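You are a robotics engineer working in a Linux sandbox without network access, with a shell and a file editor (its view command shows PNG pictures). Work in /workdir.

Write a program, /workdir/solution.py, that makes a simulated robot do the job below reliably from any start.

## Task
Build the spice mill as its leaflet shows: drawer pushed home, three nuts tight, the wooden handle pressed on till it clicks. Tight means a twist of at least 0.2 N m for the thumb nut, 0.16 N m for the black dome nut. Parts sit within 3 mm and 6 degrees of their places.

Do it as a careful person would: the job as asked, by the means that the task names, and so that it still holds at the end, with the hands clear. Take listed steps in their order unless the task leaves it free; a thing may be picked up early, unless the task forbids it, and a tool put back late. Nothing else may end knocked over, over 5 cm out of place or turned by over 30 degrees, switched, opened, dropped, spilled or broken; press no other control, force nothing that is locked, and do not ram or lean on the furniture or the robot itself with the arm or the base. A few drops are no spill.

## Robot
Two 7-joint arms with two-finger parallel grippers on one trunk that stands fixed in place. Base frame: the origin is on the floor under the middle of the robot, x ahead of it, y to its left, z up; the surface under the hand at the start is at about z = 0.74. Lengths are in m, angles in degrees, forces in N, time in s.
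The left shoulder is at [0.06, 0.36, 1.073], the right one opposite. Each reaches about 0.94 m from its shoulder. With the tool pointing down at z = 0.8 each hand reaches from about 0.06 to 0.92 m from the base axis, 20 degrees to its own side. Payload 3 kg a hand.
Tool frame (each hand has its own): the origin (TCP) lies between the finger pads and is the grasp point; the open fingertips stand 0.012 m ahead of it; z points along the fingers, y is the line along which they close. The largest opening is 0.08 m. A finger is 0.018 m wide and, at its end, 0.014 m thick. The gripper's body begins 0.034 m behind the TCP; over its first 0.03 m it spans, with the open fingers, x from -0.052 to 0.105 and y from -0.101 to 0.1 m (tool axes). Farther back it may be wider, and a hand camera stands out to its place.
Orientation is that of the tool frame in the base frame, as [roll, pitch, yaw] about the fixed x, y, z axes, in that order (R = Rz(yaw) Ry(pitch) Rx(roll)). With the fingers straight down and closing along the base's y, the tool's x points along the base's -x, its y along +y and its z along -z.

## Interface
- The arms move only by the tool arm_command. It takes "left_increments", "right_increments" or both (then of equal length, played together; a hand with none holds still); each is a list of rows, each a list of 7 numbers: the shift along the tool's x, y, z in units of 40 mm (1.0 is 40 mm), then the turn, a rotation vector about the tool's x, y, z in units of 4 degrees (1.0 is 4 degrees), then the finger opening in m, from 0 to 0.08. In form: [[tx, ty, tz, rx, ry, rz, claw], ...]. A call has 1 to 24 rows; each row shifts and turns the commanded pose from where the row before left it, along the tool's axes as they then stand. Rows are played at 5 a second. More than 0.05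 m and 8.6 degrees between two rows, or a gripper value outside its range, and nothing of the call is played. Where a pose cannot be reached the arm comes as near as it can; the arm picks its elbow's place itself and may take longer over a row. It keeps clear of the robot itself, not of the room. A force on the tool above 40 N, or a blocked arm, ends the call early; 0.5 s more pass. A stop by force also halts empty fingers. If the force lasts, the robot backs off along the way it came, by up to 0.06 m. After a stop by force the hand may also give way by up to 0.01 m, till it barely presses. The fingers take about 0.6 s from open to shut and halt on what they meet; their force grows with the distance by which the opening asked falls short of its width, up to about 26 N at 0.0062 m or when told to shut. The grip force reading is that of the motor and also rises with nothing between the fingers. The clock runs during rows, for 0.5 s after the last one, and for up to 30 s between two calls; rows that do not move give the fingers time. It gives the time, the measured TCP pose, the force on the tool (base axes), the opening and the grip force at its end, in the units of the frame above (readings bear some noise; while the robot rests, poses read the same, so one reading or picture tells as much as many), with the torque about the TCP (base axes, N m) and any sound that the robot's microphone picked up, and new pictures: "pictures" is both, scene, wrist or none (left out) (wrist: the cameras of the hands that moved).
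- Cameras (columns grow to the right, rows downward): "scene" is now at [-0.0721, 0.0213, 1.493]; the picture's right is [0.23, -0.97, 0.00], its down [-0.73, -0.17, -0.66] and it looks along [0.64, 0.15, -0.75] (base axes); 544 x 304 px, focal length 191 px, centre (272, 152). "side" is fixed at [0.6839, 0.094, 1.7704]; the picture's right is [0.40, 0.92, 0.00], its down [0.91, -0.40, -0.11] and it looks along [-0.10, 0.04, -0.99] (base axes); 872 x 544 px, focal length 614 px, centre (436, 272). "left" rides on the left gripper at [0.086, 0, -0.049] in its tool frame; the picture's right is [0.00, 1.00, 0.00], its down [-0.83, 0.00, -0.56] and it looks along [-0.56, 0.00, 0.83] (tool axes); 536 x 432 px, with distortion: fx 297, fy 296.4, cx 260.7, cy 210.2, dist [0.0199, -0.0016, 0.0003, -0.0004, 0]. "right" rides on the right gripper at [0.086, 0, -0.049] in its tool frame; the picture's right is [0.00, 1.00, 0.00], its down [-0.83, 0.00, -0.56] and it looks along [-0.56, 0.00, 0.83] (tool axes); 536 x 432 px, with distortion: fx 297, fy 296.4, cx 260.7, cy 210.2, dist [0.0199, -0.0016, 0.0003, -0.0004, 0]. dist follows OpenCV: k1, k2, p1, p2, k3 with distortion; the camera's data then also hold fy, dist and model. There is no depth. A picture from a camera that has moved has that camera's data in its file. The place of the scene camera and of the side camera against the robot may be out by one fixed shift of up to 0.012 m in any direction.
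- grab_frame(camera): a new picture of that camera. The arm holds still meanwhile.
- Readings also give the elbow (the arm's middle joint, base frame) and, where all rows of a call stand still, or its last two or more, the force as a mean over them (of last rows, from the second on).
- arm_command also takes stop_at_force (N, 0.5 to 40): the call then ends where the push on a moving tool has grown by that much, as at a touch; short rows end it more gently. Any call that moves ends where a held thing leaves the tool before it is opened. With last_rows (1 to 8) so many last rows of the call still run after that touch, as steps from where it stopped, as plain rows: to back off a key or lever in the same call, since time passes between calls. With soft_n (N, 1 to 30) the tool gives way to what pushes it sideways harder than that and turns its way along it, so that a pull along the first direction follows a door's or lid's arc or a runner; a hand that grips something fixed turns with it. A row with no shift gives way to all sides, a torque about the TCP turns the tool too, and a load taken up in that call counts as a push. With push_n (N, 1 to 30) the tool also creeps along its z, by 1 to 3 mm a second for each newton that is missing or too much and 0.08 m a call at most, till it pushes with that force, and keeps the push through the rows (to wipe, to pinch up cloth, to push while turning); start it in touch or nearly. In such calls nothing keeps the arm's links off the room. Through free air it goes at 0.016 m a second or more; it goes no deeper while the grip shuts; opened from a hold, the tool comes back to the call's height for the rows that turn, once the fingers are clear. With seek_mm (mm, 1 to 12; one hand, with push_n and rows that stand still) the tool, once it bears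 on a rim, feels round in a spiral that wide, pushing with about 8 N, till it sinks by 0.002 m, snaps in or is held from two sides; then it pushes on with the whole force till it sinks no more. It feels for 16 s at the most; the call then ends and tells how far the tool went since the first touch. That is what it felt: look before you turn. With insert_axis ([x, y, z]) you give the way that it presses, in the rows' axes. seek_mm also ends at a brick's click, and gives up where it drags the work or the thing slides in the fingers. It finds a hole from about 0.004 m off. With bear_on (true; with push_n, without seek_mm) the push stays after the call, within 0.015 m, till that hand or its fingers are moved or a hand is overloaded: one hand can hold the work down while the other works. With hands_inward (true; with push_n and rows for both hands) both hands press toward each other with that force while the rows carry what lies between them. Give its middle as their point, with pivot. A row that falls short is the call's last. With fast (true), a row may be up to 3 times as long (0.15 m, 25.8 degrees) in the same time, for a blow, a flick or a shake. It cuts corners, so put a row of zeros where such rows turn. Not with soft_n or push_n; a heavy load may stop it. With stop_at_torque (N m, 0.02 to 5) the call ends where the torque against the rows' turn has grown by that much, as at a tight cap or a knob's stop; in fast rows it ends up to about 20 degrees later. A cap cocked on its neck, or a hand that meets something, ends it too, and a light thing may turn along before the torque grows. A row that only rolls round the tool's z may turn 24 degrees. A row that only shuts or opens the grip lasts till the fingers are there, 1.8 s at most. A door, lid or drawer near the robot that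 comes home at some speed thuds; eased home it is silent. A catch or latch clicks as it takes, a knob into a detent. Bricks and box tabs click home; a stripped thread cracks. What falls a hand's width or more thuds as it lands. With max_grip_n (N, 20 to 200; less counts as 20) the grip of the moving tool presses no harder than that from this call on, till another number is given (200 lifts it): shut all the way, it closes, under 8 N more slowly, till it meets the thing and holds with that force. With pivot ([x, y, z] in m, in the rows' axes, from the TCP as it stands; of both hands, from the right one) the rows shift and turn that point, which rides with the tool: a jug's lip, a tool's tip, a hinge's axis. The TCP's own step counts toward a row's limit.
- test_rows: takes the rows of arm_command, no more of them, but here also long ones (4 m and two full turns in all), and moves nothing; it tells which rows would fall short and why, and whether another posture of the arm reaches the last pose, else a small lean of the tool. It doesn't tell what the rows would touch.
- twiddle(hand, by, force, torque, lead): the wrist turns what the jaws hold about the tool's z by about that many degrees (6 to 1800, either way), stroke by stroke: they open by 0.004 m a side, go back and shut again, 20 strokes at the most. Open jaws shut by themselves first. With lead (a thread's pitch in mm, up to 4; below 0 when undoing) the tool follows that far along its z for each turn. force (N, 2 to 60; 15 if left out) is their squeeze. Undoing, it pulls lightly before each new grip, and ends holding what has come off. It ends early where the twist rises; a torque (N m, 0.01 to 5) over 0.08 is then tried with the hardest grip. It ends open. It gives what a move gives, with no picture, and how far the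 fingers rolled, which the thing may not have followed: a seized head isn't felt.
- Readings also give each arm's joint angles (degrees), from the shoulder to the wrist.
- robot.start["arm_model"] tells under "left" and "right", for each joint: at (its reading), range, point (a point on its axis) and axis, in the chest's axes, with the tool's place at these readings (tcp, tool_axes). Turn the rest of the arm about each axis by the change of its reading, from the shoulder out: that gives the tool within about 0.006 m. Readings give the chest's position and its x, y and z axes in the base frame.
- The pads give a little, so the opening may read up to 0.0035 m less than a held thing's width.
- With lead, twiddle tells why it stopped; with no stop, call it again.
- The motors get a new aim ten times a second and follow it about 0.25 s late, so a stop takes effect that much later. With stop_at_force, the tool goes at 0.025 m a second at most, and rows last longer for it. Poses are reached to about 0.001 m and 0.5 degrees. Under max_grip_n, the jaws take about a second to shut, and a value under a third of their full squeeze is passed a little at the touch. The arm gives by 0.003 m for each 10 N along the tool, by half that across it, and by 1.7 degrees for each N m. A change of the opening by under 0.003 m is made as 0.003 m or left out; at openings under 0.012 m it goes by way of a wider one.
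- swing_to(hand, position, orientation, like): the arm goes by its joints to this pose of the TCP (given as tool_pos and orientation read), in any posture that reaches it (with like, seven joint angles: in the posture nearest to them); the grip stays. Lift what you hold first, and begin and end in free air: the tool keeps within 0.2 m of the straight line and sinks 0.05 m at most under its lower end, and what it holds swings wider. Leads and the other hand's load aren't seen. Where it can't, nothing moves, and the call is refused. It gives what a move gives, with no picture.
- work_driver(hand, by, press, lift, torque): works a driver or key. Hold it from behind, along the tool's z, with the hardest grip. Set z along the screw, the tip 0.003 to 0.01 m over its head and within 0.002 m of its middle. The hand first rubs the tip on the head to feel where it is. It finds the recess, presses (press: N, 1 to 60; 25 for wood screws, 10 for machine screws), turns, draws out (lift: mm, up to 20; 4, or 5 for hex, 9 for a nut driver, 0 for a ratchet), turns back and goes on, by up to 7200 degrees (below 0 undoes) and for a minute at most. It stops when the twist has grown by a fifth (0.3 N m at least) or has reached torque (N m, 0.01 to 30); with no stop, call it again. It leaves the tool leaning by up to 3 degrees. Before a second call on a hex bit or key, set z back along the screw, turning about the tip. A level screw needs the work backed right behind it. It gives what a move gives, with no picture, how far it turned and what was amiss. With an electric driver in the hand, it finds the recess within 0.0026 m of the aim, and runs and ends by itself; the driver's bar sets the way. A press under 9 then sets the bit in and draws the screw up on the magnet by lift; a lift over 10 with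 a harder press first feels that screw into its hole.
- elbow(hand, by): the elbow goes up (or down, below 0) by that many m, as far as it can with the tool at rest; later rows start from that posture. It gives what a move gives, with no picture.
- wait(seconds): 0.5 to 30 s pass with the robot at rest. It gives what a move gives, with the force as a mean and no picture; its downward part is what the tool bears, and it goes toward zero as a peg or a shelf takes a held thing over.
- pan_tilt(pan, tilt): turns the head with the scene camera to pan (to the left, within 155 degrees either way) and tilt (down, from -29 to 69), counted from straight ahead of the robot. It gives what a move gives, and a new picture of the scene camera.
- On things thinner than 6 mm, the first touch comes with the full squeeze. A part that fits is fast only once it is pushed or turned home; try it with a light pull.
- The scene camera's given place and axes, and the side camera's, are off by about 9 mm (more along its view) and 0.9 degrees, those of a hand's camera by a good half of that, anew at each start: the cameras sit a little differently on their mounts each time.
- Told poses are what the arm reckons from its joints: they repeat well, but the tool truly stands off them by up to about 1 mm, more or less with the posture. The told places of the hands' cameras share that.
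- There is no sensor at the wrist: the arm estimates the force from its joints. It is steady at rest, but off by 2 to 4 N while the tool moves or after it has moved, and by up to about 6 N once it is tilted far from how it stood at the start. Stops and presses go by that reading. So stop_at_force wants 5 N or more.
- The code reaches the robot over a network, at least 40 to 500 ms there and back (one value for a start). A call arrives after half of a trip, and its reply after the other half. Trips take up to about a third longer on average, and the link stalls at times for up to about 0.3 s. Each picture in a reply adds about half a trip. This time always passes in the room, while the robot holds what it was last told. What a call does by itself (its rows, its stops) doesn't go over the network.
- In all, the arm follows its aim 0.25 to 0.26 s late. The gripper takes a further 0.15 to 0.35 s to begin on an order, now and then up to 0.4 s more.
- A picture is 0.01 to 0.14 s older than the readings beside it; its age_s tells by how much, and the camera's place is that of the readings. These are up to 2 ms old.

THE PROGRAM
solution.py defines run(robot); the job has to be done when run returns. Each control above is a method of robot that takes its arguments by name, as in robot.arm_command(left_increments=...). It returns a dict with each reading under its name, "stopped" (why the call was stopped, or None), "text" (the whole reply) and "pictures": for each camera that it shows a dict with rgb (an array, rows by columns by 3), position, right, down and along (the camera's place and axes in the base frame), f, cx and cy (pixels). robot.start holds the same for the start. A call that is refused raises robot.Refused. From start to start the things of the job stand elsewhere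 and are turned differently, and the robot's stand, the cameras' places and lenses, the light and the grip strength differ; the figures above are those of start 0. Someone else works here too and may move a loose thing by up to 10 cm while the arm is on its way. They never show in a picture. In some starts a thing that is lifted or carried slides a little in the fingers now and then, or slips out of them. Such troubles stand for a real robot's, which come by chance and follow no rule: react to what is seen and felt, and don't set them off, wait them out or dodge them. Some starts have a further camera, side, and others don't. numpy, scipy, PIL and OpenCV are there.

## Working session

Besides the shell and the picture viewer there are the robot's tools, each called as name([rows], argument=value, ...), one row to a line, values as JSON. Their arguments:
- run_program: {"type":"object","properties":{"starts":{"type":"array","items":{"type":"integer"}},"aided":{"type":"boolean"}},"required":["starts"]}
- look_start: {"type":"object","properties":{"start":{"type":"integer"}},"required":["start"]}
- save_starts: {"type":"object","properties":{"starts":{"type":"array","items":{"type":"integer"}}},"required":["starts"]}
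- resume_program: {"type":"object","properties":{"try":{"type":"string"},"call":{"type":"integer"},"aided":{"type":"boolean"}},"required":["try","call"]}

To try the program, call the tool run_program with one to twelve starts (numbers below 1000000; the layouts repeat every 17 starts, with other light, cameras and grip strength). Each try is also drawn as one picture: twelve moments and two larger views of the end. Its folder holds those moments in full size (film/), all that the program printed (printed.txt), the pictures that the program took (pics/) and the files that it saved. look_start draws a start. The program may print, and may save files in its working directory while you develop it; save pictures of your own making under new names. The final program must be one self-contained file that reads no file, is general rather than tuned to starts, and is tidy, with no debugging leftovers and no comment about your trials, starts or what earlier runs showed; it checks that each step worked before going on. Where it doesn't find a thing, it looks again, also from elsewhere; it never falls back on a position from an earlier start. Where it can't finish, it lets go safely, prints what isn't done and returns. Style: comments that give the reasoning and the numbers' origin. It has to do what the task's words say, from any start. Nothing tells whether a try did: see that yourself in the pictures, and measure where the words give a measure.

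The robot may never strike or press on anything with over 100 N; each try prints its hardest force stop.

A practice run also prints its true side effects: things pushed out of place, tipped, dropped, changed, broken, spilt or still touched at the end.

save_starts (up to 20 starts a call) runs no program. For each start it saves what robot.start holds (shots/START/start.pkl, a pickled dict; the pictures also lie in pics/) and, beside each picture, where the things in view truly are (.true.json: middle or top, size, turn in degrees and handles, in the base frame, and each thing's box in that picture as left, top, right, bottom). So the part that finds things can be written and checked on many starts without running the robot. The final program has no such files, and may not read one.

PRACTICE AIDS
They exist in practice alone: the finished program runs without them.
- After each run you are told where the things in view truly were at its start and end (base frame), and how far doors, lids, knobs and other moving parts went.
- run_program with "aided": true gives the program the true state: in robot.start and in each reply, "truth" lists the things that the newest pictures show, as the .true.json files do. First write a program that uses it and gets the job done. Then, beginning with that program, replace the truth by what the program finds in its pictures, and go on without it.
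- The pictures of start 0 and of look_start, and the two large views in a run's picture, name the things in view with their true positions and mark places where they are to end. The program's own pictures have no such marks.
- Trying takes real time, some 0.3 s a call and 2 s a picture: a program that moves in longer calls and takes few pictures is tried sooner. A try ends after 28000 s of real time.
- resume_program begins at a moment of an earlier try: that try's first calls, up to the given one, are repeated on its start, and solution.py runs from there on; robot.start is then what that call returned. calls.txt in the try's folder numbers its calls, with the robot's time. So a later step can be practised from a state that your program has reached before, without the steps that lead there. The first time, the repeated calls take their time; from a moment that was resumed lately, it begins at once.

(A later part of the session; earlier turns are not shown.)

```bash
cd /workdir && cat src/h_plan* src/i_job*
```

```text
# ---------------------------------------------------------------------------
# Planning: which hand takes a thing how, and where there is room for it.
# ---------------------------------------------------------------------------

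HOVER = mm(z=-75)   # from this far back the camera looks straight at the grasp point
LIFT = np.array([0, 0, 0.01])
HEADINGS = np.arange(0, 360, 15)
MIDDLE = np.array([0.5, 0.03, TABLE])   # where both arms reach easily

# The case is lifted from inside its recess, with the palm slanting between the posts.
CASE_GRASPS = [Grasp(fingertips(57.5, spin=spin), 15) for spin in (45, 135, 225, 315)]
CASE_FOOT = np.vstack([CASE.edges[CASE.edges[:, 2] == 0, :3], CASE.skin[::40, :3] * [1, 1, 0]])


def drawer_path(case):
    step = STEPS[0]
    return np.vstack([apply(case @ shift(*share * step.back) @ step.leave, DRAWER.edges[::3, :3]) for share in (0, 0.5, 1.2)])


def uncovered(relief, part):
    return relief.clears(skin_toward(part, part.middle + [0, 0, 9])[0], 0, -4)


class Planner:
    def __init__(self, robot):
        self.arms = [Arm(robot, side) for side in ("left", "right")]
        self.things = []   # what lies about
        self.mill = []     # the case and the parts that sit on it
        # Till the table has been seen, the arms keep high and hardly wider than they stand at first.
        width = max(0.52, *(np.abs(arm.bulk(arm.joints)[:, 1]).max() + 0.06 for arm in self.arms)) + 0.04
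        wide = np.abs(GRID.points(*np.indices(GRID.shape))[..., 1]) > width
        self.table, self.scenery = None, np.where(wide, 2, CEILING - 0.02).astype(np.float32)
        self.failures, self.dice = 0, np.random.default_rng(0)

    @property
    def case(self):
        return self.mill[0].pose

    def fitted(self, name):
        return [part for part in self.mill if part.name == name][-1]

    def loose(self, name):
        return [thing for thing in self.things if thing.name == name]

    def others(self, *things):
        return [thing for thing in self.things + self.mill if thing not in things]

    def other_arm(self, arm):
        return self.arms[arm is self.arms[0]]

    def relief(self, *without):
        """After a failure, chance has a say in the costs, so that another way is tried."""
        return Relief(np.maximum(self.scenery, heights(self.others(*without), GRID)), self.arms,
                      lambda: self.failures * self.dice.random())

    @staticmethod
    def to_part(relief, arm, part, grasp):
        tools = part.pose @ part.kind.turns @ grasp.pose
        return cheapest(relief.way(arm, [tool @ HOVER, tool], grasp.opening) for tool in tools)

    @staticmethod
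    def to_goal(relief, arm, goals, grasp, back, wiggle=()):
        """The way in with the part, and out again without it.  `goals` are poses of the part with a cost each."""
        ways = []
        for goal, cost in goals:
            tool = goal @ grasp.put
            entry = shift(*back + 12 * MM * unit(back)) @ tool
            above = [mm(z=150) @ entry] * int(back[2] < MM)   # the drawer would hide the case from the camera
            turned = [goal @ rz(share * max(wiggle)) @ grasp.pose for share in (0.9, 0, -0.9, 0) if wiggle]
            ways.append(relief.way(arm, [*above, entry, tool, *turned, tool @ HOVER], grasp.opening, cost, tool))
        return cheapest(ways)

    def transfer(self, part, goals, back, wiggle=()):
        """The cheapest grasp in which one hand can both take the part and bring it to a goal, with the way to the part."""
        relief, best = self.relief(part), (np.inf, None)
        if not uncovered(relief, part):
            return None
        for grasp, arm in product(part.kind.grasps, self.arms):
            there = grasp.cost < best[0] and (grasp.put is grasp.pose or back is LIFT) and self.to_part(relief, arm, part, grasp)
            on = there and grasp.cost + there.cost < best[0] and self.to_goal(relief, arm, goals, grasp, back, wiggle)
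            if on and grasp.cost + there.cost + on.cost < best[0]:
                best = grasp.cost + there.cost + on.cost, (grasp, there)
        return best[1]

    def goals(self, step):
        """The poses in which a part may be left on the mill, and the way back from them."""
        turns = [(turn, 0) for turn in step.kind.turns]
        if step.kind.name == "crank":
            turns = [(rz(heading), cost) for heading, cost in self.crank_headings()]
        base = self.fitted(step.on).pose
        return [(base @ step.leave @ turn, cost) for turn, cost in turns], base[:3, :3] @ step.back

    def spare_places(self, part):
        """Roomy patches of table that both hands reach, away from the mill; for each, the part's poses there."""
        free = np.uint8(self.table & (self.relief().top == 0))
        free[GRID.index(drawer_path(self.case))] = 0
        room = cv2.distanceTransform(free, cv2.DIST_L2, 5) * GRID.cell - part.shape.radius
        points = GRID.points(*np.indices(GRID.shape))
        merit = (np.minimum(room, 0.05) + np.minimum(norm(points - self.case[:3, 3], axis=2), 0.18) / 2
                 - 0.6 * norm(points - MIDDLE, axis=2) ** 2 - (room < 0.01))
        while merit.max() > 0:
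            spot = points[np.unravel_index(np.argmax(merit), GRID.shape)]
            merit[norm(points - spot, axis=2) < 0.07] = 0
            yield shift(*spot) @ rz(HEADINGS[::2]) @ part.kind.rests[0]

    def can_take(self, part, *without):
        relief = self.relief(part, *without)
        return uncovered(relief, part) and any(self.to_part(relief, arm, part, grasp) for grasp in part.kind.grasps for arm in self.arms)

    def to_nut(self, relief, nut, arms, hand=True):
        """Straight down onto a nut whose underside ends at this pose, with room to spin the hand."""
        grasp = KINDS["nut"].grasps[0]
        tools = nut @ rz(HEADINGS) @ grasp.pose
        if relief.tightness(tools[::2], grasp.opening) == np.inf:
            return None
        return cheapest(relief.way(arm, [tool @ HOVER, tool], grasp.opening, hand=hand) for arm in arms for tool in tools[::2])

    def to_fork(self, relief, crank):
        """One hand's way to hold the crank's end between its fingers, lying level under the other, which turns the dome nut."""
        pairs = []
        for arm, lean in product(self.arms, (80, 70)):
            tool = crank @ mm(83.5, 0, -2) @ ry(lean) @ rz(180) @ DOWN @ mm(z=-7)
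            fork = relief.way(arm, [mm(z=20) @ tool @ mm(z=-60), tool @ mm(z=-30), tool], 0.02, (80 - lean) / 20)
            if fork:
                other = self.other_arm(arm)
                parked, relief.rivals[other] = relief.rivals[other], arm.bulk(arm.follow(fork.joints, tool))
                turn = self.to_nut(relief, crank @ mm(z=10), [other], hand=False)
                relief.rivals[other] = parked
                pairs += [(fork.cost + turn.cost, fork, turn)] if turn else []
        return min(pairs, key=lambda pair: pair[0], default=None)

    def crank_headings(self, enough=24):
        """Where the crank may point while the dome nut is tightened, the nearer to the drawer's end the better."""
        relief, found = self.relief(*(thing for thing in self.things if thing.kind.grasps and thing.name != "handle")), []
        for heading in sorted(wrap(HEADINGS), key=abs):
            pair = len(found) < enough and self.to_fork(relief, self.case @ mm(z=133) @ rz(heading))
            found += [(heading, pair[0] + abs(heading) / 60)] if pair else []
        return found

    def to_knob(self, relief, x):
        """The way for shut fingers to push the drawer's knob from x mm before the case's middle till it is home."""
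        ways = []
        for arm, (lean, spin) in product(self.arms, ((-26, 180), (-21, 180), (52, 0))):
            lead = 12 * abs(np.sin(np.radians(lean))) + 9 * np.cos(np.radians(lean))   # of the fingertips' front corner
            start, end = (self.case @ fingertips(20, lean, at + lead, spin) for at in (x + 8, 93))
            ways.append(relief.way(arm, [start @ HOVER, start, end], 0, lean > 0))
        return cheapest(ways)

    def awkwardness(self, drawer):
        """A cost for building the mill where the case now is; infinite if the drawer or the hands lack room."""
        if not self.relief(drawer, self.mill[0]).clears(drawer_path(self.case), 8, 4):
            return np.inf
        relief, (goals, back) = self.relief(drawer), self.goals(STEPS[0])
        ways = [self.to_knob(relief, 143), *(self.to_nut(relief, self.case @ mm(x, 0, 113), self.arms) for x in (64, -64)),
                cheapest(self.to_goal(relief, arm, goals, grasp, back) for grasp in drawer.kind.grasps for arm in self.arms)]
        headings = self.crank_headings(4) if all(ways) else []
        if len(headings) < 2:
            return np.inf
        return sum(way.cost for way in ways) + min(cost for _, cost in headings) + 2 * (not self.transfer(drawer, goals, back))

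    def hindered(self):
        """How many parts the growing mill would keep the hands from, each at its turn."""
        things, mill, count = self.things, self.mill, 0
        self.things, self.mill = list(things), list(mill)
        for step in STEPS:
            for part in self.loose(step.kind.name)[:1]:
                count += apart(part.pose, self.case) < 0.3 and not self.can_take(part) and self.can_take(part, *self.mill)
                self.things.remove(part)
            self.mill.append(Thing(step.kind, self.fitted(step.on).pose @ step.seat))
        self.things, self.mill = things, mill
        return count

    def case_places(self, drawer):
        """Free places for the case with room for the drawer, the near and central ones first."""
        case, start, tried = self.mill[0], self.case, []
        places = np.array([shift(x, y, TABLE) @ rz(heading) for x, y, heading in
                           product(np.arange(0.36, 0.7, 0.015), np.arange(-0.18, 0.32, 0.015), HEADINGS)])
        places = places[self.table[GRID.index(apply(places, CASE_FOOT))].all(1)]
        places = places[self.relief(case).clears(apply(places, CASE_FOOT), 12, -1)]
        places = places[self.relief(case, drawer).clears(apply(places, drawer_path(np.eye(4))[::5]), 10, 4)]
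        turns = wrap(np.degrees(np.arctan2(places[:, 1, 0], places[:, 0, 0])) - yaw_of(start))
        costs = (norm(places[:, :3, 3] - start[:3, 3], axis=1) + 2 * norm(places[:, :3, 3] - MIDDLE, axis=1)) / 0.1 + np.abs(turns) / 60
        for place in places[np.argsort(costs)]:
            if len(tried) < 60 and not any(apart(place, T) < 0.04 and angle_of(inv(place) @ T) < 20 for T in tried):
                tried.append(place)
        return tried

    def carry(self, goal):
        """A grasp of the case, the way to it, and the case's poses on its short, low way to the goal."""
        start, relief = self.case, self.relief(self.mill[0])
        path = np.array([between(start, goal, share) for share in np.linspace(0, 1, 25)])
        # The arm sags by 5 mm under the case's 17 N.
        path = [*shift(z=relief.grown(6)[GRID.index(apply(path, CASE_FOOT))].max() + 15 * MM) @ path[::4], goal]
        way = cheapest(relief.way(arm, [start @ grasp.pose @ HOVER, *np.array([start, *path]) @ grasp.pose], 0.016,
                                  tool=start @ grasp.pose) for arm in self.arms for grasp in CASE_GRASPS)
        return way and (Grasp(inv(start) @ way.tool, 15), way, path)

    def case_move(self):
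        """How to carry the case to the best place for building; None if it stands there."""
        if not self.loose("drawer"):
            raise Trouble("the drawer is not in sight")
        drawer, case, start, best = self.loose("drawer")[0], self.mill[0], self.case, (np.inf, None)
        for goal in [start, *self.case_places(drawer)]:
            # A move has its price, and the case may end a few degrees off, so there must be room for that too.
            cost = (goal is not start) * (9 + apart(goal, start) / 0.1)
            turns = (0,) if goal is start else (-3, 3)
            for turn in turns:
                case.pose = goal @ rz(turn)
                cost += self.awkwardness(drawer) / len(turns) if cost < best[0] else 0
            cost += 12 * self.hindered() if cost < best[0] else 0
            case.pose = start
            move = None if goal is start or cost >= best[0] else self.carry(goal)
            if cost < best[0] and (move or goal is start):
                best = cost, move
        if best[0] == np.inf:
            raise Trouble("there is no place for the case with room for the drawer")
        return best[1]
# ---------------------------------------------------------------------------
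# Looking and handling.
# ---------------------------------------------------------------------------

# The left camera's x and y, how far it looks up from straight down, and where to; the right one mirrors it.
SURVEY = [(0.34, 0.31, 8, 15), (0.44, 0.31, 12, 25), (0.52, 0.31, 26, 80), (0.56, 0.31, 14, 25), (0.65, 0.31, 28, 55),
          (0.65, 0.28, 34, 5), (0.63, 0.15, 40, 0), (0.63, 0.11, 26, -45), (0.55, 0.11, 18, -90), (0.46, 0.11, 18, -125),
          (0.42, 0.13, 15, -60)]
# Sideways offsets to try when a part meets a rim: holes here take a part from about 1.5 mm off.
NUDGES = [(0, 0)] + [(r * np.cos(a), r * np.sin(a)) for r, n in ((1.5, 6), (3, 10)) for a in np.arange(n) * 2 * np.pi / n]


class Hands(Planner):
    def travel(self, arm, joints, goal):
        body = [PALM_POINTS, finger_points(arm.opening)]
        if arm.load:
            body.append(apply(inv(arm.grasp.pose), arm.load.shape.edges[:, :3]))
        relief, other = self.relief(), self.other_arm(arm)
        relief.rivals[arm] = other.bulk(other.joints)
        start, stops = relief.route(arm, joints, goal, np.vstack(body))
        if apart(start, arm.tool) > MM:
            arm.move(start)
        for k, (posture, tool) in enumerate(stops):
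            if not k or tool is not stops[k - 1][1]:
                arm.swing(posture, tool)

    def park(self, arm):
        if apart(arm.tool, arm.park) > 0.01:
            self.travel(arm, arm.park_joints, arm.park)

    def go(self, way, alone=True):
        if not way:
            raise Trouble("no hand has room to get there")
        if alone:
            self.park(self.other_arm(way.arm))
        self.travel(way.arm, way.joints, way.hover)
        if not way.arm.load:
            way.arm.grip(way.opening)
        return way.arm

    def scan(self):
        """Pictures of the whole table by both hand cameras, from other places after each failure."""
        views, aside = [], 0.02 * np.sin(2.4 * self.failures)
        for arm in self.arms:
            self.park(self.other_arm(arm))
            own, relief = [], self.relief()
            for x, y, lean, heading in SURVEY:
                camera = shift(x + aside, y * arm.outward, 1.11) @ rz(heading * arm.outward + 500 * aside) @ ry(-lean)
                way = relief.way(arm, [camera @ DOWN @ rz(90) @ inv(CAMERA)], 0.08)
                if way:
                    own.append(self.go(way).look())
            if arm.cast is None:
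                calibrate(arm, own)
            views += own
        return views

    def measure(self, things, views, doubt, frame=None):
        """Fits things to the views as one; returns whether the first of them is borne out there."""
        before = [thing.pose for thing in things]
        fit(things, views, doubt, self.others(*things), frame)
        seen = evidence(things[0], views, self.others(things[0]), 0.5) > CONVINCING
        for thing, T in zip(things, before):
            thing.pose = thing.pose if seen else T
        return seen

    def survey(self):
        """Keeps what is still where it was, finds what is not, and maps the rest."""
        views = self.scan()
        finder = Finder(views, (0.2, -0.4), (1, 0.7))
        self.things = [thing for thing in self.things if self.failures % 3 < 2   # now and then, start afresh
                       and self.measure([thing], nearest_views(views, thing), thing.kind.doubt)]
        if not (self.mill and self.measure(self.mill, nearest_views(views, self.mill[0]), KINDS["case"].doubt)):
            self.find_mill(finder)
        for kind in KINDS.values():
            for _ in range(kind.count - sum(thing.kind is kind for thing in self.others())):
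                self.things += filter(None, [finder.find(kind, self.others())])
        self.check_last(finder)
        self.table, self.scenery = scenery(views, self.others())

    def check_last(self, finder):
        """The part fitted last may have come off again; then it shows better on the table than on the mill."""
        last = self.mill[-1]
        stray = len(self.mill) > 1 and finder.find(last.kind, self.others())
        if stray:
            on_mill, on_table = (evidence(thing, nearest_views(finder.views, thing), self.others(last)) for thing in (last, stray))
            if on_table > on_mill:
                self.mill.pop()
                self.things.append(stray)

    def find_mill(self, finder):
        case = finder.find(KINDS["case"], self.things)
        if not case:
            raise Trouble("the case is not in sight")
        if len(self.mill) > 1:   # it was moved with the drawer in, and is taken not to have been turned about
            facing = case.pose[:3, 0] @ self.case[:3, 0]
        else:
            facing = openness(case, finder.views)
        if not facing:
            raise Trouble("the case's open end is not in sight")
        case.pose = case.pose @ rz(0 if facing > 0 else 180)
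        self.mill = [case] + [Thing(part.kind, case.pose @ inv(self.case) @ part.pose) for part in self.mill[1:]]

    def measure_mill(self, views, *held):
        self.things += held   # what the hand holds hides a piece of the mill
        seen = self.measure(self.mill, views, (2, 2, 0, 0, 0, 1.5))
        self.things = [thing for thing in self.things if thing not in held]
        if not seen:
            raise Trouble("the mill is not where it was")

    def take(self, part, grasp, way):
        """Looks at the part from close by, grips it and checks the grip by its width."""
        arm, held = self.go(way), inv(part.pose) @ way.tool
        if not self.measure([part], [arm.look()], np.where(np.isin(np.arange(6), (0, 1, 5)), 1.5, 0.3) * part.kind.doubt):
            raise Trouble(f"the {part.name} is not where it was")
        tool = part.pose @ held
        arm.exit = grasp.opening, tool @ HOVER
        arm.move(tool @ mm(z=-40))
        if arm.feel(tool, 3 * MM, 8) > 2.5 * MM and arm.feel(tool, 2 * MM, 10) > 2.5 * MM:
            raise Trouble(f"the fingers met something on their way to the {part.name}")
        if abs(arm.grip(0) - grasp.width + MM) > 2.5 * MM:
            raise Trouble(f"the fingers did not close on the {part.name}")
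        self.things.remove(part)
        arm.load, arm.grasp, arm.exit = part, grasp, None
        arm.move(mm(z=20) @ arm.tool, 6 * MM)
        return arm

    @staticmethod
    def let_go(arm):
        """Opens the fingers a little and draws them back along themselves."""
        arm.load, arm.exit = None, (arm.grasp.opening, arm.tool @ HOVER)
        arm.leave()

    def set_down(self, arm, places):
        """Puts what the hand holds on the table, at the first of the places that it can reach."""
        part, relief = arm.load, self.relief()
        way = next(filter(None, (self.to_goal(relief, arm, [(T, 0) for T in poses], arm.grasp, LIFT) for poses in places)), None)
        self.go(way)
        arm.feel(mm(z=-1) @ way.tool)
        part.pose = way.tool @ inv(arm.grasp.put)
        self.things.append(part)
        self.let_go(arm)
        if not self.measure([part], [arm.look()], (4, 4, 0, 0, 0, part.kind.doubt[5])):
            raise Trouble(f"the {part.name} is not where it was put")

    def set_aside(self, part, helps=lambda: True):
        """Moves a part to a place where that helps, if there is one; returns whether it did."""
        start = part.pose
        for poses in self.spare_places(part) if self.can_take(part) else ():
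            goals = []
            for part.pose in poses:
                goals += [(part.pose, 0)] if helps() else []
            part.pose = start
            plan = self.transfer(part, goals, LIFT)
            if plan:
                self.set_down(self.take(part, *plan), [[T for T, _ in goals]])
                return True
        return False

    def fetch(self, step):
        """Takes a part of the step's kind.  One that no hand can bring straight to the mill
        is first put down where a hand can, and parts that are in the way are set aside."""
        for _ in range(4):
            parts, (goals, back) = self.loose(step.kind.name), self.goals(step)
            for part in parts:
                plan = self.transfer(part, goals, back, step.wiggle)
                if plan:
                    return self.take(part, *plan)
            if not parts:
                # Only the crank is long and light enough to lie on a small part and hide it.
                any(self.set_aside(crank) for crank in self.loose("crank") if crank.middle[2] > TABLE + 14 * MM)
                raise Trouble(f"no {step.kind.name} is in sight")
            near = sorted((thing for thing in self.things if thing.kind.grasps and thing is not part),
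                          key=lambda thing: apart(thing.pose, part.pose))[:3]
            if not (self.set_aside(part, lambda: self.transfer(part, goals, back, step.wiggle))
                    or any(self.set_aside(thing, lambda: self.can_take(part)) for thing in near
                           if not self.can_take(part) and self.can_take(part, thing))):
                break
        raise Trouble(f"no hand can get at the {step.kind.name}")

    def insert(self, arm, step):
        """Brings the held part to the mill, sees where both are, and feels the part in."""
        part, (goals, back) = arm.load, self.goals(step)
        way = self.to_goal(self.relief(), arm, goals, arm.grasp, back, step.wiggle)
        if not way:
            raise Trouble(f"there is no room to fit the {part.name}")
        base = self.fitted(step.on)
        goal = inv(base.pose) @ way.tool @ inv(arm.grasp.pose)
        self.go(way)
        view = arm.look()
        part.pose = arm.tool @ inv(arm.grasp.pose)
        self.measure_mill([view], part)
        # The pads fix the part along their closing line; it can only have slid between them, or
        # drooped, the more the farther from its middle it is held.
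        droop = 0.7 + norm(part.middle[:2] - arm.tool[:2, 3]) / (25 * MM)
        fit([part], [view], (1, 0.3, 1, 0.3, droop, 0.3), self.mill, arm.tool)
        if base.name == "crank":   # from the side its droop shows well, but not its heading
            fit([base], [view], (0.3, 0.3, 1.5, 1, 4, 0.7), [part, *self.others(base)], base.pose)
        held, goal = inv(part.pose) @ arm.tool, base.pose @ goal
        inward = -unit(back)
        arm.exit = arm.grasp.opening, shift(*back - 6 * MM * inward) @ goal @ held
        side = np.array([np.cross(inward, self.case[:3, 1]), self.case[:3, 1]])
        wiggles, nudge, wiggle, gap, least = list(step.wiggle), np.zeros(2), 0, norm(back) + 2 * MM, np.inf
        while True:
            aim = shift(*MM * nudge @ side) @ goal @ rz(wiggle) @ held
            arm.move(shift(*-(gap + 3 * MM) * inward) @ aim, 8 * MM)
            arm.feel(shift(*1.5 * MM * inward) @ aim)
            gap = (aim[:3, 3] - arm.tool[:3, 3]) @ inward
            if gap < 3 * MM:
                break
            arm.move(shift(*-3 * MM * inward) @ arm.tool, 4 * MM)
            if gap < least - 4 * MM:   # it has met a deeper rim, and the search begins anew from here
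                least, nudges = gap, list(nudge + NUDGES)
            if wiggles and gap < norm(back) - 5 * MM:
                wiggle = wiggles.pop(0)
            elif nudges:
                nudge, wiggle = nudges.pop(0), 0
            else:
                raise Trouble(f"the {part.name} does not go on")
        if abs(wiggle) > 3:   # the spindle turns with the crank
            arm.rows([mm(z=0.5) @ goal @ rz(angle) @ held for angle in np.linspace(wiggle, 0, 11)])
        part.pose = goal
        self.mill.append(part)
        self.let_go(arm)
```

```bash
cd /workdir && cat src/j_build*; cat dev/h2.py
```

```text
# ---------------------------------------------------------------------------
# The job.  Each piece of work may be begun anew after a failure: it first
# looks at how far things have got.
# ---------------------------------------------------------------------------

ATTEMPTS = 6
THREAD = 2160            # the nuts take six turns of 1 mm
ARM_OF_CRANK = 0.0835    # from the spindle to the pin


class Builder(Hands):
    near = None    # the arm that has just let go of a part on the mill
    finished = 0   # how many pieces of work on that part are done

    def inspect(self, arm, step):
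        """Looks at the mill; returns how far the step's part is from its seat, in mm along the seat's axes."""
        view, part = arm.look(), self.fitted(step.kind.name)
        self.measure_mill([view])
        if not self.measure([part], [view], step.slack, part.pose):
            raise Trouble(f"the {part.name} does not show on the mill")
        return (inv(self.fitted(step.on).pose @ step.seat) @ part.pose)[:3, 3] / MM

    def settle_case(self):
        """Moves the case if the drawer or the hands lack room where it stands."""
        for _ in range(3):
            move = self.case_move()
            if not move:
                return
            self.move_case(*move)

    def move_case(self, grasp, way, path):
        arm = self.go(way)
        arm.grip(0)
        self.measure_mill([arm.look()])
        tool = self.case @ grasp.pose
        arm.exit = 0, tool @ HOVER
        arm.move(tool @ mm(z=-20))
        if arm.feel(tool) > 2 * MM or abs(arm.grip(0.08) - grasp.width) > 4 * MM:
            raise Trouble("the fingers found no hold in the case")
        # One run of rows that ends as high as it began, since the arm sags under the case.
        stops = [tool, *(T @ grasp.pose for T in path)]
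        stopped = arm.rows([tool] + [T for a, b in zip(stops, stops[1:]) for T in steps_to(a, b, 6 * MM)] + stops[-1:] * 2)
        self.mill[0].pose = arm.tool @ inv(grasp.pose) if stopped else path[-1]
        arm.exit = 0, arm.tool @ HOVER
        arm.leave()
        if stopped:
            raise Trouble(f"the case did not get to its place: {stopped}")
        self.measure_mill([arm.look()])

    def push_drawer(self, step):
        drawer = self.fitted("drawer")
        knob = (inv(self.case) @ drawer.pose @ mm(64.5))[0, 3] / MM
        way = self.to_knob(self.relief(drawer), knob)
        arm = self.go(way)
        start, end = (inv(self.case) @ T for T in (way.hover @ inv(HOVER), way.tool))
        for _ in range(4):
            if self.inspect(arm, step)[0] < 1.3:
                return
            arm.exit = 0, self.case @ start @ HOVER
            arm.move(self.case @ start)
            # The push ends 1.5 mm beyond home, which the arm's give takes up.
            arm.exit = 0, self.case @ end @ HOVER
            drawer.pose = self.case @ shift(max(0, arm.feel(self.case @ end, 3 * MM, 15) - 1.5 * MM)) @ step.seat
            arm.move(shift(*4 * MM * self.case[:3, 0]) @ arm.tool)
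            arm.leave()
        raise Trouble("the drawer is not home")

    def screw(self, way, step, tighten, alone=True):
        """Sets the fingers round a nut, has it tightened, and checks that it is at its seat."""
        arm, nut, grasp = self.go(way, alone), self.fitted(step.kind.name), KINDS["nut"].grasps[0]
        held = inv(self.case @ step.seat) @ way.tool
        self.inspect(arm, step)
        tool = self.case @ mm(z=max(0, THREAD - nut.turned) / 360) @ step.seat @ held
        arm.exit = grasp.opening, tool @ HOVER
        arm.move(tool @ mm(z=-30))
        if arm.feel(tool, 3 * MM, 8) > 3 * MM:
            raise Trouble(f"the fingers met something on their way to the {nut.name}")
        tight = tighten(arm, nut)
        nut.pose = self.case @ step.seat
        arm.exit = grasp.opening, arm.tool @ HOVER
        arm.leave()
        height = self.inspect(arm, step)[2]   # good to about 1.5 mm
        if height > 2.5 or not tight:
            nut.turned = min(nut.turned, THREAD - 360 * np.clip(height, 0, 6))
            raise Trouble(f"the {nut.name} is not tight on its seat")
        nut.pose = self.case @ step.seat
        return arm

    @staticmethod
    def spin(arm, nut, till=THREAD + 900):
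        """Spins a nut on till it has made so many degrees in all, or is tight; returns whether it is.
        The wrist's feeling is rough, so a twist that rises before the thread's end has to do so thrice."""
        stalls = 0
        for _ in range(10):
            if nut.turned > till - 20:
                break
            # 0.3 N m is half as much again as a thumb nut needs, for the same reason.
            stopped = arm.call("twiddle", hand=arm.side, by=min(1080, till - nut.turned), lead=1, force=30, torque=0.3)
            nut.turned += arm.reading["fingers rolled"]
            stalls = stalls + 1 if stopped and arm.reading["fingers rolled"] < 40 else 0
            if stopped and nut.turned > THREAD - 80 or stalls == 3:
                return True
        return False

    def tighten_nut(self, step):
        self.screw(self.to_nut(self.relief(self.fitted("nut")), self.case @ step.seat, self.arms), step, self.spin)

    @property
    def crank_heading(self):
        return yaw_of(inv(self.case) @ self.fitted("crank").pose)

    def see_crank(self, arm):
        view, crank = arm.look(), self.fitted("crank")
        self.measure_mill([view])
        if not self.measure([crank], [view], CRANK_SLACK, crank.pose):
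            raise Trouble("the crank does not show on the mill")

    def tighten_dome(self, step):
        """The spindle turns freely, so one hand holds the crank back while the other turns the nut."""
        crank = self.case @ mm(z=133) @ rz(self.crank_heading)
        _, fork, way = self.to_fork(self.relief(self.fitted("crank"), self.fitted("dome")), crank) or (0, None, None)
        holder = self.go(fork)
        holder.exit = fork.opening, fork.tool @ mm(z=-60)
        holder.move(fork.tool @ mm(z=-30))
        if holder.feel(fork.tool, 3 * MM, 8) > 4 * MM:
            raise Trouble("the fingers met the crank's end")
        self.park(self.screw(way, step, self.wrench, alone=False))
        holder.leave()

    def wrench(self, arm, nut):
        """Quick strokes overshoot and could force the spindle's square round in the crank.  So the dome nut's last
        half turn is made in small steps, and the twist is read from the crank's push on the hand that holds it."""
        def twist():
            return ARM_OF_CRANK * np.dot(arm.reading[self.other_arm(arm).side + "_mean force"], self.fitted("crank").pose[:3, 1])

        self.spin(arm, nut, THREAD - 120)
        arm.call("wait", seconds=1)
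        zero, felt = twist(), 0
        for count in range(60):
            ahead = arm.signs[6] * (arm.joints[6] - JOINT_RANGE[6].mean())
            if not count or ahead > 120:   # a new grip, with room for the last joint to turn
                arm.grip(KINDS["dome"].grasps[0].opening)
                arm.move(arm.tool @ rz(-np.clip(ahead + 60, 0, 170)))
                arm.grip(0)
            # Once seated, the twist grows by 0.0125 N m a degree.
            angle = 12 if felt < 0.05 else 4
            end = arm.tool @ mm(z=angle / 360) @ rz(angle)
            arm.rows([arm.tool, *steps_to(arm.tool, end, MM), *[end] * 4])
            nut.turned, felt = nut.turned + angle, abs(twist() - zero)
            if felt > 0.23:
                # Turning back takes the spindle's square to the middle of its play in the crank.
                arm.rows(arm.tool @ rz(np.linspace(0, -10, 6)))
                return True
        return False

    def aim_crank(self, step=None):
        """Turns the crank to the drawer's end by its hub and the dome nut together, which loosens nothing."""
        for _ in range(3):
            crank, dome = self.fitted("crank"), self.fitted("dome")
            relief, heading = self.relief(crank, dome), self.crank_heading
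            grasps = [mm(z=133) @ fingertips(6, spin=spin) for spin in (0, 90, 180, 270)]
            tools = [[self.case @ rz(angle) @ grasp for angle in np.linspace(heading, 0, 5)] for grasp in grasps]
            way = cheapest(relief.way(arm, [path[0] @ HOVER, *path, path[-1] @ HOVER], 0.038, tool=path[0])
                           for arm in self.arms for path in tools)
            arm = self.go(way)
            grasp = inv(self.case @ rz(heading)) @ way.tool
            self.see_crank(arm)
            heading = self.crank_heading
            if abs(heading) < 2:
                return
            tool = self.case @ rz(heading) @ grasp
            arm.exit = way.opening, tool @ HOVER
            arm.move(tool @ mm(z=-30))
            if arm.feel(tool, 3 * MM, 8) > 2.5 * MM or abs(arm.grip(0) - 0.0245) > 3 * MM:
                raise Trouble("the fingers did not close on the crank's hub")
            arm.exit = way.opening, self.case @ grasp @ HOVER
            arm.move(self.case @ grasp)
            crank.pose = self.case @ mm(z=133)
            arm.leave()
            self.see_crank(arm)
            if abs(self.crank_heading) < 3:
                return
        raise Trouble("the crank does not stay at the drawer's end")

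    def press_handle(self, step):
        """Presses with shut fingertips.  The crank gives by 4 degrees till it lies on the thumb nut, and the
        handle clicks only when it stands along its pin, so the tips go with it and then feel to either side."""
        if any(arm.heard for arm in self.arms):
            return
        handle, crank = self.fitted("handle"), self.fitted("crank")
        relief = self.relief(handle, crank)
        tools = crank.pose @ step.leave @ rz(HEADINGS) @ fingertips(36)
        way = cheapest(relief.way(arm, [tool @ HOVER, tool @ mm(z=10)], 0, tool=tool) for arm in self.arms for tool in tools)
        arm = self.go(way)
        held = inv(crank.pose) @ way.tool
        self.see_crank(arm)
        level = self.case @ mm(z=133) @ rz(self.crank_heading)
        bent = level @ mm(z=5) @ ry(4) @ mm(z=-5) @ held
        arm.exit = 0, level @ held @ HOVER
        arm.move(level @ held @ mm(z=-8))
        arm.rows([arm.tool, level @ held, *steps_to(level @ held, bent @ mm(z=2), 2 * MM)])
        for force, x, y in (26, 0, 0), (30, 1.5, 0), (30, -1.5, 0), (30, 0, 1.5), (30, 0, -1.5):
            aside = shift(*level[:3, :3] @ [x * MM, y * MM, 0]) @ arm.tool
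            if not arm.heard:
                arm.rows([arm.tool, *[aside] * 12, *[arm.tool] * 2], push_n=force)
        arm.line(level @ held @ mm(z=-12), 3 * MM)   # the arm's give comes off this way back
        arm.leave()
        if not arm.heard:
            raise Trouble("the handle has not clicked")

    def check(self, step):
        """Sees that the part went as far as it should.  If not, it counts as loose again."""
        arm = self.near or self.go(self.to_nut(self.relief(), self.case @ mm(z=175), self.arms))
        part, off = self.fitted(step.kind.name), self.inspect(arm, step) - (inv(step.seat) @ step.leave)[:3, 3] / MM
        if off[2] > 3.5:
            self.things.append(self.mill.pop())
            raise Trouble(f"the {part.name} stands {off[2]:.0f} mm too high")
        if part.name in ("crank", "dome"):
            self.see_crank(arm)
        elif part.name != "drawer":   # its seat places it more truly than a picture can
            part.pose = self.fitted(step.on).pose @ step.leave

    def build(self, step):
        self.near = None
        if len(self.mill) < STEPS.index(step) + 2:
            if step.kind.name == "drawer":
                self.settle_case()
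            elif step.kind.name == "handle":
                self.aim_crank()
            self.near, self.finished = self.fetch(step), 0
            self.arms[0].heard = self.arms[1].heard = False
            self.insert(self.near, step)
        finish = {"drawer": [self.push_drawer], "nut": [self.tighten_nut], "dome": [self.tighten_dome],
                  "handle": [self.press_handle, self.aim_crank]}.get(step.kind.name, [])
        for work in [self.check, *finish][self.finished:]:
            work(step)
            self.finished += 1

    def recover(self):
        """Backs out, sees afresh where everything is, and empties the hands."""
        for arm in self.arms:
            arm.leave()
        self.survey()
        for arm in self.arms:
            if arm.load:
                self.set_down(arm, self.spare_places(arm.load))

    def persist(self, step):
        for self.failures in range(ATTEMPTS):
            try:
                if self.failures or not self.mill:
                    self.recover()
                self.build(step)
                return True
            except Trouble as trouble:
                print(f"Attempt {self.failures + 1} at the {step.kind.name} failed: {trouble}.")
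        return False

    def rest(self):
        for arm in self.arms:
            try:
                arm.leave()
                if arm.load:
                    self.set_down(arm, self.spare_places(arm.load))
                self.park(arm)
            except Trouble as trouble:
                print(f"The {arm.side} arm stays where it is: {trouble}.")


def run(robot):
    builder, left = Builder(robot), list(STEPS)
    while left and builder.persist(left[0]):
        left.pop(0)
    builder.rest()
    print("Not done: " + ", ".join(step.kind.name for step in left) if left else "The mill is built.")


# ---- dev harness: logs belief against truth
import pickle, time, traceback, builtins
LOG = open('log.txt', 'w')
def L(*a): builtins.print(*a, file=LOG, flush=True)
def print(*a): L('PRINT', *a); builtins.print(*a)
NM={'case':'mill case','drawer':'mill drawer','ring':'grinding ring','spindle':'mill spindle','hopper':'copper hopper','bar':'bridge bar','washer':'nylon washer','collar':'steel collar','crank':'red crank','nut':'thumb nut','dome':'black dome nut','handle':'wooden crank handle','rest':'mill parts rest','holder':'spindle holder'}
class Spy:
    def __init__(s, r): s.r=r; s.start=r.start; s.Refused=r.Refused; s.n=N0; s.pics={}; s.truth=[]; s.last=r.start
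    def __getattr__(s, k):
        def f(**kw):
            try: R=getattr(s.r,k)(**kw)
            except s.Refused as e: L('REFUSED',k,e); raise
            s.n+=1
            if R.get('truth'): s.truth=R['truth']
            if k!='grab_frame': s.last=R
            else: s.pics[kw['camera']]=s.pics.get(kw['camera'],0)+1
            h=kw.get('hand') or ('left' if 'left_increments' in kw else 'right')
            st=R.get('stopped')
            if k=='twiddle' or (st and 'force on the tool changed' not in st) or R.get('heard') or 'push_n' in kw:
                L(f'    #{s.n}',k,h,R.get(h+'_contact_force'),st and st[:110],R.get('heard') or '',R.get('fingers rolled',''))
            return R
        return f
def vs(spy, t, frame=None):
    c=[x for x in spy.truth if x['name']==NM[t.name]]
    if not c: return 'no truth'
    x=min(c,key=lambda x:norm(np.array(x['centre'])-t.middle)); d=(t.middle-x['centre'])*1e3
    out=f"err {d.round(1).tolist()}"
    if t.kind.period: out+=f" yaw {wrap(yaw_of(t.pose)-x['yaw'],t.kind.period):.1f}"
    return out+f" tilt {tilt_of(t.pose):.0f}/{x['tilt']}"
def wrapm(cls, name, after):
    old=getattr(cls,name)
    def f(self,*a,**k):
        r=old(self,*a,**k); after(self,r,*a,**k); return r
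    setattr(cls,name,f)
ATTEMPTS=4; SPY=None; N0=0; STATE=None; VIEWS=[]
def m_after(self,r,things,views,*a,**k):
    if len(views)>1 and r and things[0].name!='case': return
    e=[evidence(things[0],views,self.others(things[0]),t) for t in(1,0)]
    L(f'   #{SPY.n} measure {things[0].name}x{len(things)} {len(views)}v edge {e[0]:.2f} col {e[1]/(e[0]+1e-9):.2f} {"ok" if r else "NO"}',vs(SPY,things[0]))
wrapm(Builder,'measure',m_after)
def yaws():
    t={x['name']:x['yaw'] for x in SPY.truth}; d,s,c,m=(t.get(n,np.nan) for n in('black dome nut','mill spindle','red crank','mill case'))
    return f'd-s {wrap(d-s):.0f} s-c {wrap(s-c,90):.0f} c-m {wrap(c-m):.0f}'
wrapm(Builder,'see_crank',lambda s,r,*a: L('   crank',round(s.crank_heading,1),yaws()))
wrapm(Builder,'inspect',lambda s,r,arm,step: L('   inspect',step.kind.name,r.round(1).tolist()))
wrapm(Builder,'survey',lambda s,r: L(f'  #{SPY.n} survey missing',[k.name for k in KINDS.values() if sum(t.kind is k for t in s.others())<k.count],s.case[:2,3].round(3),round(yaw_of(s.case))))
wrapm(Builder,'take',lambda s,r,part,grasp,way: L(f'  #{SPY.n} took {part.name} {r.side} lean {tilt_of(r.tool@DOWN):.0f} width {r.opening*1e3:.1f} cost {way.cost:.1f}'))
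wrapm(Builder,'set_down',lambda s,r,*a: L(f'  #{SPY.n} set down'))
wrapm(Builder,'case_move',lambda s,r: L('  case move',r and (r[2][-1][:2,3].round(3),round(yaw_of(r[2][-1])),r[1].arm.side)))
wrapm(Arm,'feel',lambda s,r,*a,**k: r>.0005 and L(f'    #{SPY.n} feel short {r*1e3:.1f}'))
_fit=fit
def fit(things,views,doubt,others=(),frame=None):
    T=things[0].pose; _fit(things,views,doubt,others,frame)
    if len(views)==1:
        VIEWS.append((SPY.n,views[0].arm.side,views[0].pose,[(t.name,t.pose) for t in things],T,dict(opening=views[0].arm.opening,others=[(t.name,t.pose) for t in others])))
        if frame is not None and any(a.load is things[0] for a in B.arms):
            D=inv(frame)@things[0].pose@inv(T)@frame; L(f'   #{SPY.n} in hand',(D[:3,3]*1e3).round(1).tolist(),np.degrees(rotvec(D)).round(1).tolist(),f'ev {evidence(things[0],views,others):.2f}',vs(SPY,things[0]))
def keep(self,step):
    st=dict(n=SPY.n,things=[(t.name,t.pose) for t in self.things],mill=[(t.name,t.pose) for t in self.mill],table=self.table,scenery=self.scenery,
            arms=[(a.mount,a.cast,a.cameras,a.claw,a.shoulder) for a in self.arms],step=STEPS.index(step))
    pickle.dump(st,open(f'state{st["step"]}.pkl','wb'))
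_build=Builder.build
def build(self,step):
    L(f'== #{SPY.n} t={SPY.last["t"]:.0f}',step.kind.name)
    if not self.failures: keep(self,step)
    return _build(self,step)
Builder.build=build
_rows=Arm.rows
def rows(self,poses,**k):
    r=_rows(self,poses,**k)
    if len(poses) in(6,8) and self.claw==0 and not self.load and not k and len(B.mill)==12: L(f'    #{SPY.n} wrench',round(B.mill[-1].turned),np.dot(self.reading.get(B.other_arm(self).side+'_mean force',[0,0,0]),B.fitted('crank').pose[:3,1]*.0835).round(2),self.joints.round().astype(int).tolist())
    return r
Arm.rows=rows
wrapm(Builder,'move_case',lambda s,r,*a: L('  case moved',s.case[:2,3].round(3),round(yaw_of(s.case),1)))
def run(robot):
    global SPY,B
    SPY=Spy(robot); B=Builder(SPY); left=list(STEPS); t0=time.process_time()
    try:
        if STATE:
            B.things,B.mill=([Thing(KINDS[n],T) for n,T in STATE[k]] for k in('things','mill')); B.table,B.scenery=STATE['table'],STATE['scenery']
            for a,x in zip(B.arms,STATE['arms']): a.mount,a.cast,a.cameras,a.claw,a.shoulder=x
            left=left[STATE['step']:]
        while left and B.persist(left[0]): left.pop(0)
        B.rest()
        print("Not done: " + ", ".join(step.kind.name for step in left) if left else "The mill is built.", f'{SPY.n} calls, t={SPY.last["t"]:.0f}, cpu {time.process_time()-t0:.0f}')
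    except Exception: print(traceback.format_exc()[-900:])
    pickle.dump(VIEWS,open('views.pkl','wb'))
```

```bash
cd /workdir && ls runs | tail -8; cat runs/034_start17/log.txt | cut -c1-170 | head -150
```

```text
032_start4
033_start0
033_start15
033_start2
033_start7
034_start17
034_start27
034_start32
  #47 survey missing [] [0.585 0.083] -81
== #47 t=52 drawer
  case move (array([0.6 , 0.12]), -135, 'right')
   #51 measure casex1 1v edge 0.58 col 0.67 ok err [-1.9, -0.6, 0.0] yaw -0.3 tilt 0/0
   #58 measure casex1 1v edge 0.60 col 0.68 ok err [-1.5, -0.2, 0.0] yaw -0.4 tilt 0/0
  case moved [0.601 0.12 ] -135.4
  case move None
   #62 measure drawerx1 1v edge 0.52 col 0.31 ok err [-0.0, -0.3, -0.2] yaw -0.4 tilt 0/0
  #66 took drawer left lean 20 width 55.9 cost 0.6
   #68 measure casex1 1v edge 0.54 col 0.65 ok err [0.5, -0.0, 0.0] yaw 0.1 tilt 0/0
   #68 in hand [1.0, -0.2, -0.5] [-0.1, 0.2, -0.3] ev 0.36 err [0.2, -0.6, -0.9] yaw 0.0 tilt 0/0
    #70 feel short 59.0
   #77 measure casex2 1v edge 0.35 col 0.72 ok err [0.8, -0.0, 0.0] yaw -0.1 tilt 0/0
   #77 measure drawerx1 1v edge 0.50 col 0.48 ok err [1.1, -0.1, 0.6] yaw 0.2 tilt 0/0
   inspect drawer [46.4, -0.2, 0.9]
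   #81 measure casex2 1v edge 0.45 col 0.69 ok err [-3.7, -1.6, 0.0] yaw 0.2 tilt 0/0
   #81 measure drawerx1 1v edge 0.59 col 0.65 ok err [-2.9, -2.0, 0.4] yaw 0.6 tilt 0/0
   inspect drawer [46.2, -0.2, 0.6]
   #86 measure casex2 1v edge 0.51 col 0.73 ok err [-4.3, -1.7, 0.0] yaw 0.4 tilt 0/0
   #86 measure drawerx1 1v edge 0.67 col 0.69 ok err [-2.8, -1.6, -0.2] yaw 0.5 tilt 0/0
   inspect drawer [1.6, 0.1, 0.1]
   #91 measure casex2 1v edge 0.53 col 0.76 ok err [-2.3, -3.3, 0.0] yaw -0.7 tilt 0/0
   #91 measure drawerx1 1v edge 0.63 col 0.70 ok err [-2.1, -2.6, -0.4] yaw -0.8 tilt 0/0
   inspect drawer [0.6, -0.6, -0.1]
== #91 t=178 ring
   #95 measure ringx1 1v edge 0.60 col 0.72 ok err [0.5, -0.3, -0.5] tilt 0/0
  #99 took ring left lean 0 width 43.9 cost 0.2
   #103 measure casex2 1v edge 0.42 col 0.54 ok err [-3.4, -3.8, 0.0] yaw -0.2 tilt 0/0
   #103 in hand [-0.9, -0.3, 0.5] [0.0, -0.6, 0.0] ev 0.30 err [1.4, 0.6, -1.6] tilt 0/0
    #105 feel short 8.8
    #108 feel short 8.7
    #111 feel short 8.6
    #114 feel short 8.7
    #117 feel short 8.7
    #120 feel short 8.6
    #123 feel short 8.3
    #126 feel short 8.7
    #129 feel short 8.5
    #132 feel short 8.2
    #135 feel short 8.5
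    #138 feel short 8.4
    #141 feel short 8.3
    #144 feel short 8.1
    #147 feel short 8.1
    #150 feel short 7.9
    #153 feel short 8.0
    #156 feel short 7.9
PRINT Attempt 1 at the ring failed: the ring does not go on.
   #206 measure casex2 5v edge 0.51 col 0.61 ok err [-0.1, -0.5, -0.0] yaw -0.1 tilt 0/0
  #206 survey missing ['ring'] [0.602 0.119] -135
    #209 feel short 8.3
   #212 measure ringx1 1v edge 0.67 col 0.56 ok err [0.3, -0.3, -0.5] tilt 0/0
  #212 set down
== #212 t=333 ring
   #214 measure ringx1 1v edge 0.62 col 0.45 ok err [0.2, -0.2, -0.5] tilt 0/0
  #218 took ring left lean 0 width 43.9 cost 0.4
   #222 measure casex2 1v edge 0.52 col 0.38 ok err [-0.0, -0.0, -0.0] yaw 0.5 tilt 0/0
   #222 in hand [-0.4, -0.2, -1.2] [0.0, 0.6, -0.0] ev 0.16 err [0.6, 0.8, 0.0] tilt 1/0
    #224 feel short 2.3
   #227 measure casex3 1v edge 0.52 col 0.31 ok err [-0.1, -0.2, -0.0] yaw 0.3 tilt 0/0
   #227 measure ringx1 1v edge 0.68 col 0.21 ok err [0.1, 0.4, -0.4] tilt 0/0
   inspect ring [0.2, 0.4, 0.1]
== #227 t=358 spindle
   #230 measure spindlex1 1v edge 0.55 col 0.63 ok err [1.0, -0.1, -0.3] tilt 0/0
  #234 took spindle left lean 0 width 7.9 cost 0.1
   #238 measure casex3 1v edge 0.41 col 0.47 ok err [0.3, -0.4, -0.0] yaw 0.3 tilt 0/0
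   #238 in hand [-0.3, -0.2, 0.1] [-0.0, -0.6, 0.0] ev 0.31 err [2.1, -0.9, -1.0] tilt 1/0
    #240 feel short 4.7
    #243 feel short 4.4
   #246 measure casex4 1v edge 0.46 col 0.57 ok err [0.1, 0.4, -0.0] yaw -0.2 tilt 0/0
   #246 measure spindlex1 1v edge 0.48 col 0.42 ok err [0.1, 0.7, -1.6] tilt 0/0
   inspect spindle [-0.3, -0.1, -1.4]
== #246 t=386 hopper
   #250 measure hopperx1 1v edge 0.66 col 0.85 ok err [0.5, -0.4, 0.0] tilt 0/0
  #254 took hopper left lean 36 width 4.8 cost 0.3
   #258 measure casex4 1v edge 0.58 col 0.64 ok err [-0.0, -0.3, -0.0] yaw 0.2 tilt 0/0
   #258 in hand [-1.0, -0.4, 0.5] [1.0, 0.8, 0.1] ev 0.50 err [0.8, 0.9, -0.7] tilt 1/1
    #262 feel short 2.0
   #265 measure casex5 1v edge 0.48 col 0.59 ok err [0.7, -0.5, -0.0] yaw 0.0 tilt 0/0
   #265 measure hopperx1 1v edge 0.56 col 0.80 ok err [0.0, -0.4, -0.5] tilt 0/0
   inspect hopper [-0.3, 0.2, -0.5]
== #265 t=421 bar
   #268 measure barx1 1v edge 0.71 col 0.85 ok err [0.9, -0.9, 0.0] yaw -0.4 tilt 0/0
    #272 arm_command left [-1.6, 2.2, 0.1] stopped in row 5 (left hand): the held thing left the tool; the commanded pose is now the measured one  
PRINT Attempt 1 at the bar failed: the bar slipped out of the fingers.
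   #319 measure casex5 5v edge 0.46 col 0.51 ok err [0.5, -0.3, -0.0] yaw -0.1 tilt 0/0
  #319 survey missing [] [0.602 0.12 ] -135
== #319 t=479 bar
   #322 measure barx1 1v edge 0.80 col 0.92 ok err [-2.3, -2.1, 0.0] yaw -0.2 tilt 0/0
  #326 took bar right lean 15 width 21.6 cost 0.7
   #329 measure casex5 1v edge 0.57 col 0.50 ok err [-0.5, -0.8, -0.0] yaw -0.3 tilt 0/0
   #329 in hand [-0.4, -0.2, 0.8] [0.0, -2.9, 0.0] ev 0.54 err [-0.8, -0.7, -1.1] yaw -0.1 tilt 3/3
    #332 feel short 1.6
   #335 measure casex6 1v edge 0.74 col 0.52 ok err [-0.6, -0.3, -0.0] yaw -0.2 tilt 0/0
   #335 measure barx1 1v edge 0.83 col 0.92 ok err [-1.6, -0.5, -1.2] yaw -0.2 tilt 0/0
   inspect bar [0.2, 0.2, -1.2]
== #335 t=515 nut
   #339 measure nutx1 1v edge 0.73 col 0.74 ok err [0.2, 0.4, 0.5] tilt 0/0
  #343 took nut left lean 0 width 25.9 cost 1.0
   #347 measure casex6 1v edge 0.38 col 0.41 ok err [0.9, 0.2, -0.0] yaw -0.1 tilt 0/0
   #347 in hand [-0.4, -0.1, 0.1] [0.0, 0.4, -0.0] ev 0.49 err [0.3, 0.3, 0.2] tilt 1/0
    #349 feel short 2.0
   #352 measure casex7 1v edge 0.49 col 0.49 ok err [1.0, 0.3, -0.0] yaw -0.3 tilt 0/0
   #352 measure nutx1 1v edge 0.58 col 0.81 ok err [0.5, 0.6, -0.2] tilt 0/0
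   inspect nut [-0.2, -0.1, 5.3]
   #354 measure casex7 1v edge 0.55 col 0.42 ok err [0.9, 0.2, -0.0] yaw -0.4 tilt 0/0
   #354 measure nutx1 1v edge 0.62 col 0.74 ok err [0.4, 0.6, 0.1] tilt 0/0
   inspect nut [-0.3, -0.2, 5.6]
    #357 twiddle left [-1.1, 1.5, 0.8] None  1080.0
    #358 twiddle left [-0.8, -0.2, 1.3] None  960.0
    #359 twiddle left [-0.8, 0.6, 1.7] the twist at the wrist rose to the torque asked for  193.0
   #362 measure casex7 1v edge 0.54 col 0.39 ok err [1.4, 0.2, -0.0] yaw -0.8 tilt 0/0
   #362 measure nutx1 1v edge 0.69 col 0.82 ok err [0.8, 0.4, -0.7] tilt 0/0
   inspect nut [-0.8, -0.3, -1.2]
== #362 t=716 nut
   #366 measure nutx1 1v edge 0.55 col 0.80 ok err [0.5, 0.9, 0.5] tilt 0/0
  #370 took nut left lean 15 width 25.7 cost 0.3
   #374 measure casex7 1v edge 0.46 col 0.30 ok err [1.1, 1.0, -0.0] yaw -0.3 tilt 0/0
   #374 in hand [-0.5, -0.0, -0.2] [0.0, 0.2, -0.0] ev 0.45 err [0.9, 1.0, -0.3] tilt 0/0
    #376 feel short 6.6
    #379 feel short 6.2
    #382 feel short 1.8
   #385 measure casex8 1v edge 0.46 col 0.22 ok err [1.0, 0.5, -0.0] yaw -0.3 tilt 0/0
   #385 measure nutx1 1v edge 0.61 col 0.86 ok err [0.9, 1.1, -0.2] tilt 0/0
   inspect nut [0.8, -0.1, 5.3]
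   #387 measure casex8 1v edge 0.48 col 0.25 ok err [1.0, 0.5, -0.0] yaw -0.2 tilt 0/0
   #387 measure nutx1 1v edge 0.74 col 0.85 ok err [0.5, 1.5, 0.6] tilt 0/0
   inspect nut [0.7, -0.5, 6.1]
    #390 twiddle left [0.7, 1.3, 1.6] None  1060.0
    #391 twiddle left [-0.8, 1.1, 1.9] None  900.0
    #392 twiddle left [-1.1, 1.0, 0.0] the twist at the wrist rose to the torque asked for  208.0
   #395 measure casex8 1v edge 0.50 col 0.42 ok err [1.2, 0.9, -0.0] yaw -0.3 tilt 0/0
   #395 measure nutx1 1v edge 0.57 col 0.90 ok err [1.1, 0.6, 0.0] tilt 0/0
   inspect nut [0.6, -0.3, -0.5]
== #395 t=920 washer
   #399 measure washerx1 1v edge 0.75 col 0.79 ok err [-2.0, -0.4, 0.0] tilt 0/0
  #403 took washer right lean 0 width 24.7 cost 1.9
   #407 measure casex8 1v edge 0.60 col 0.56 ok err [-1.5, -0.2, -0.0] yaw -0.7 tilt 0/0
   #407 in hand [-1.1, -0.0, -0.3] [0.0, 0.6, 0.0] ev 0.09 err [-2.3, -0.6, -0.8] tilt 1/0
   #413 measure casex9 1v edge 0.60 col 0.50 ok err [-1.6, -0.2, -0.0] yaw -0.7 tilt 0/0
   #413 measure washerx1 1v edge 0.73 col 0.68 ok err [-2.8, -0.5, 0.0] tilt 0/0
   inspect washer [0.4, 0.0, 0.0]
== #413 t=951 collar
   #418 measure collarx1 1v edge 0.70 col 0.74 ok err [-0.5, -0.6, -0.2] tilt 0/0
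  #422 took collar left lean 0 width 23.8 cost 0.6
   #425 measure casex9 1v edge 0.57 col 0.48 ok err [1.0, 0.8, -0.0] yaw -0.7 tilt 0/0
   #425 in hand [-0.4, -0.1, -0.6] [-0.0, -0.1, 0.0] ev 0.46 err [-0.8, 0.9, -0.5] tilt 0/0
    #427 feel short 1.5
   #430 measure casex10 1v edge 0.53 col 0.45 ok err [0.9, 0.8, -0.0] yaw -0.8 tilt 0/0
   #430 measure collarx1 1v edge 0.65 col 0.82 ok err [-0.6, -0.4, -0.6] tilt 0/0
```

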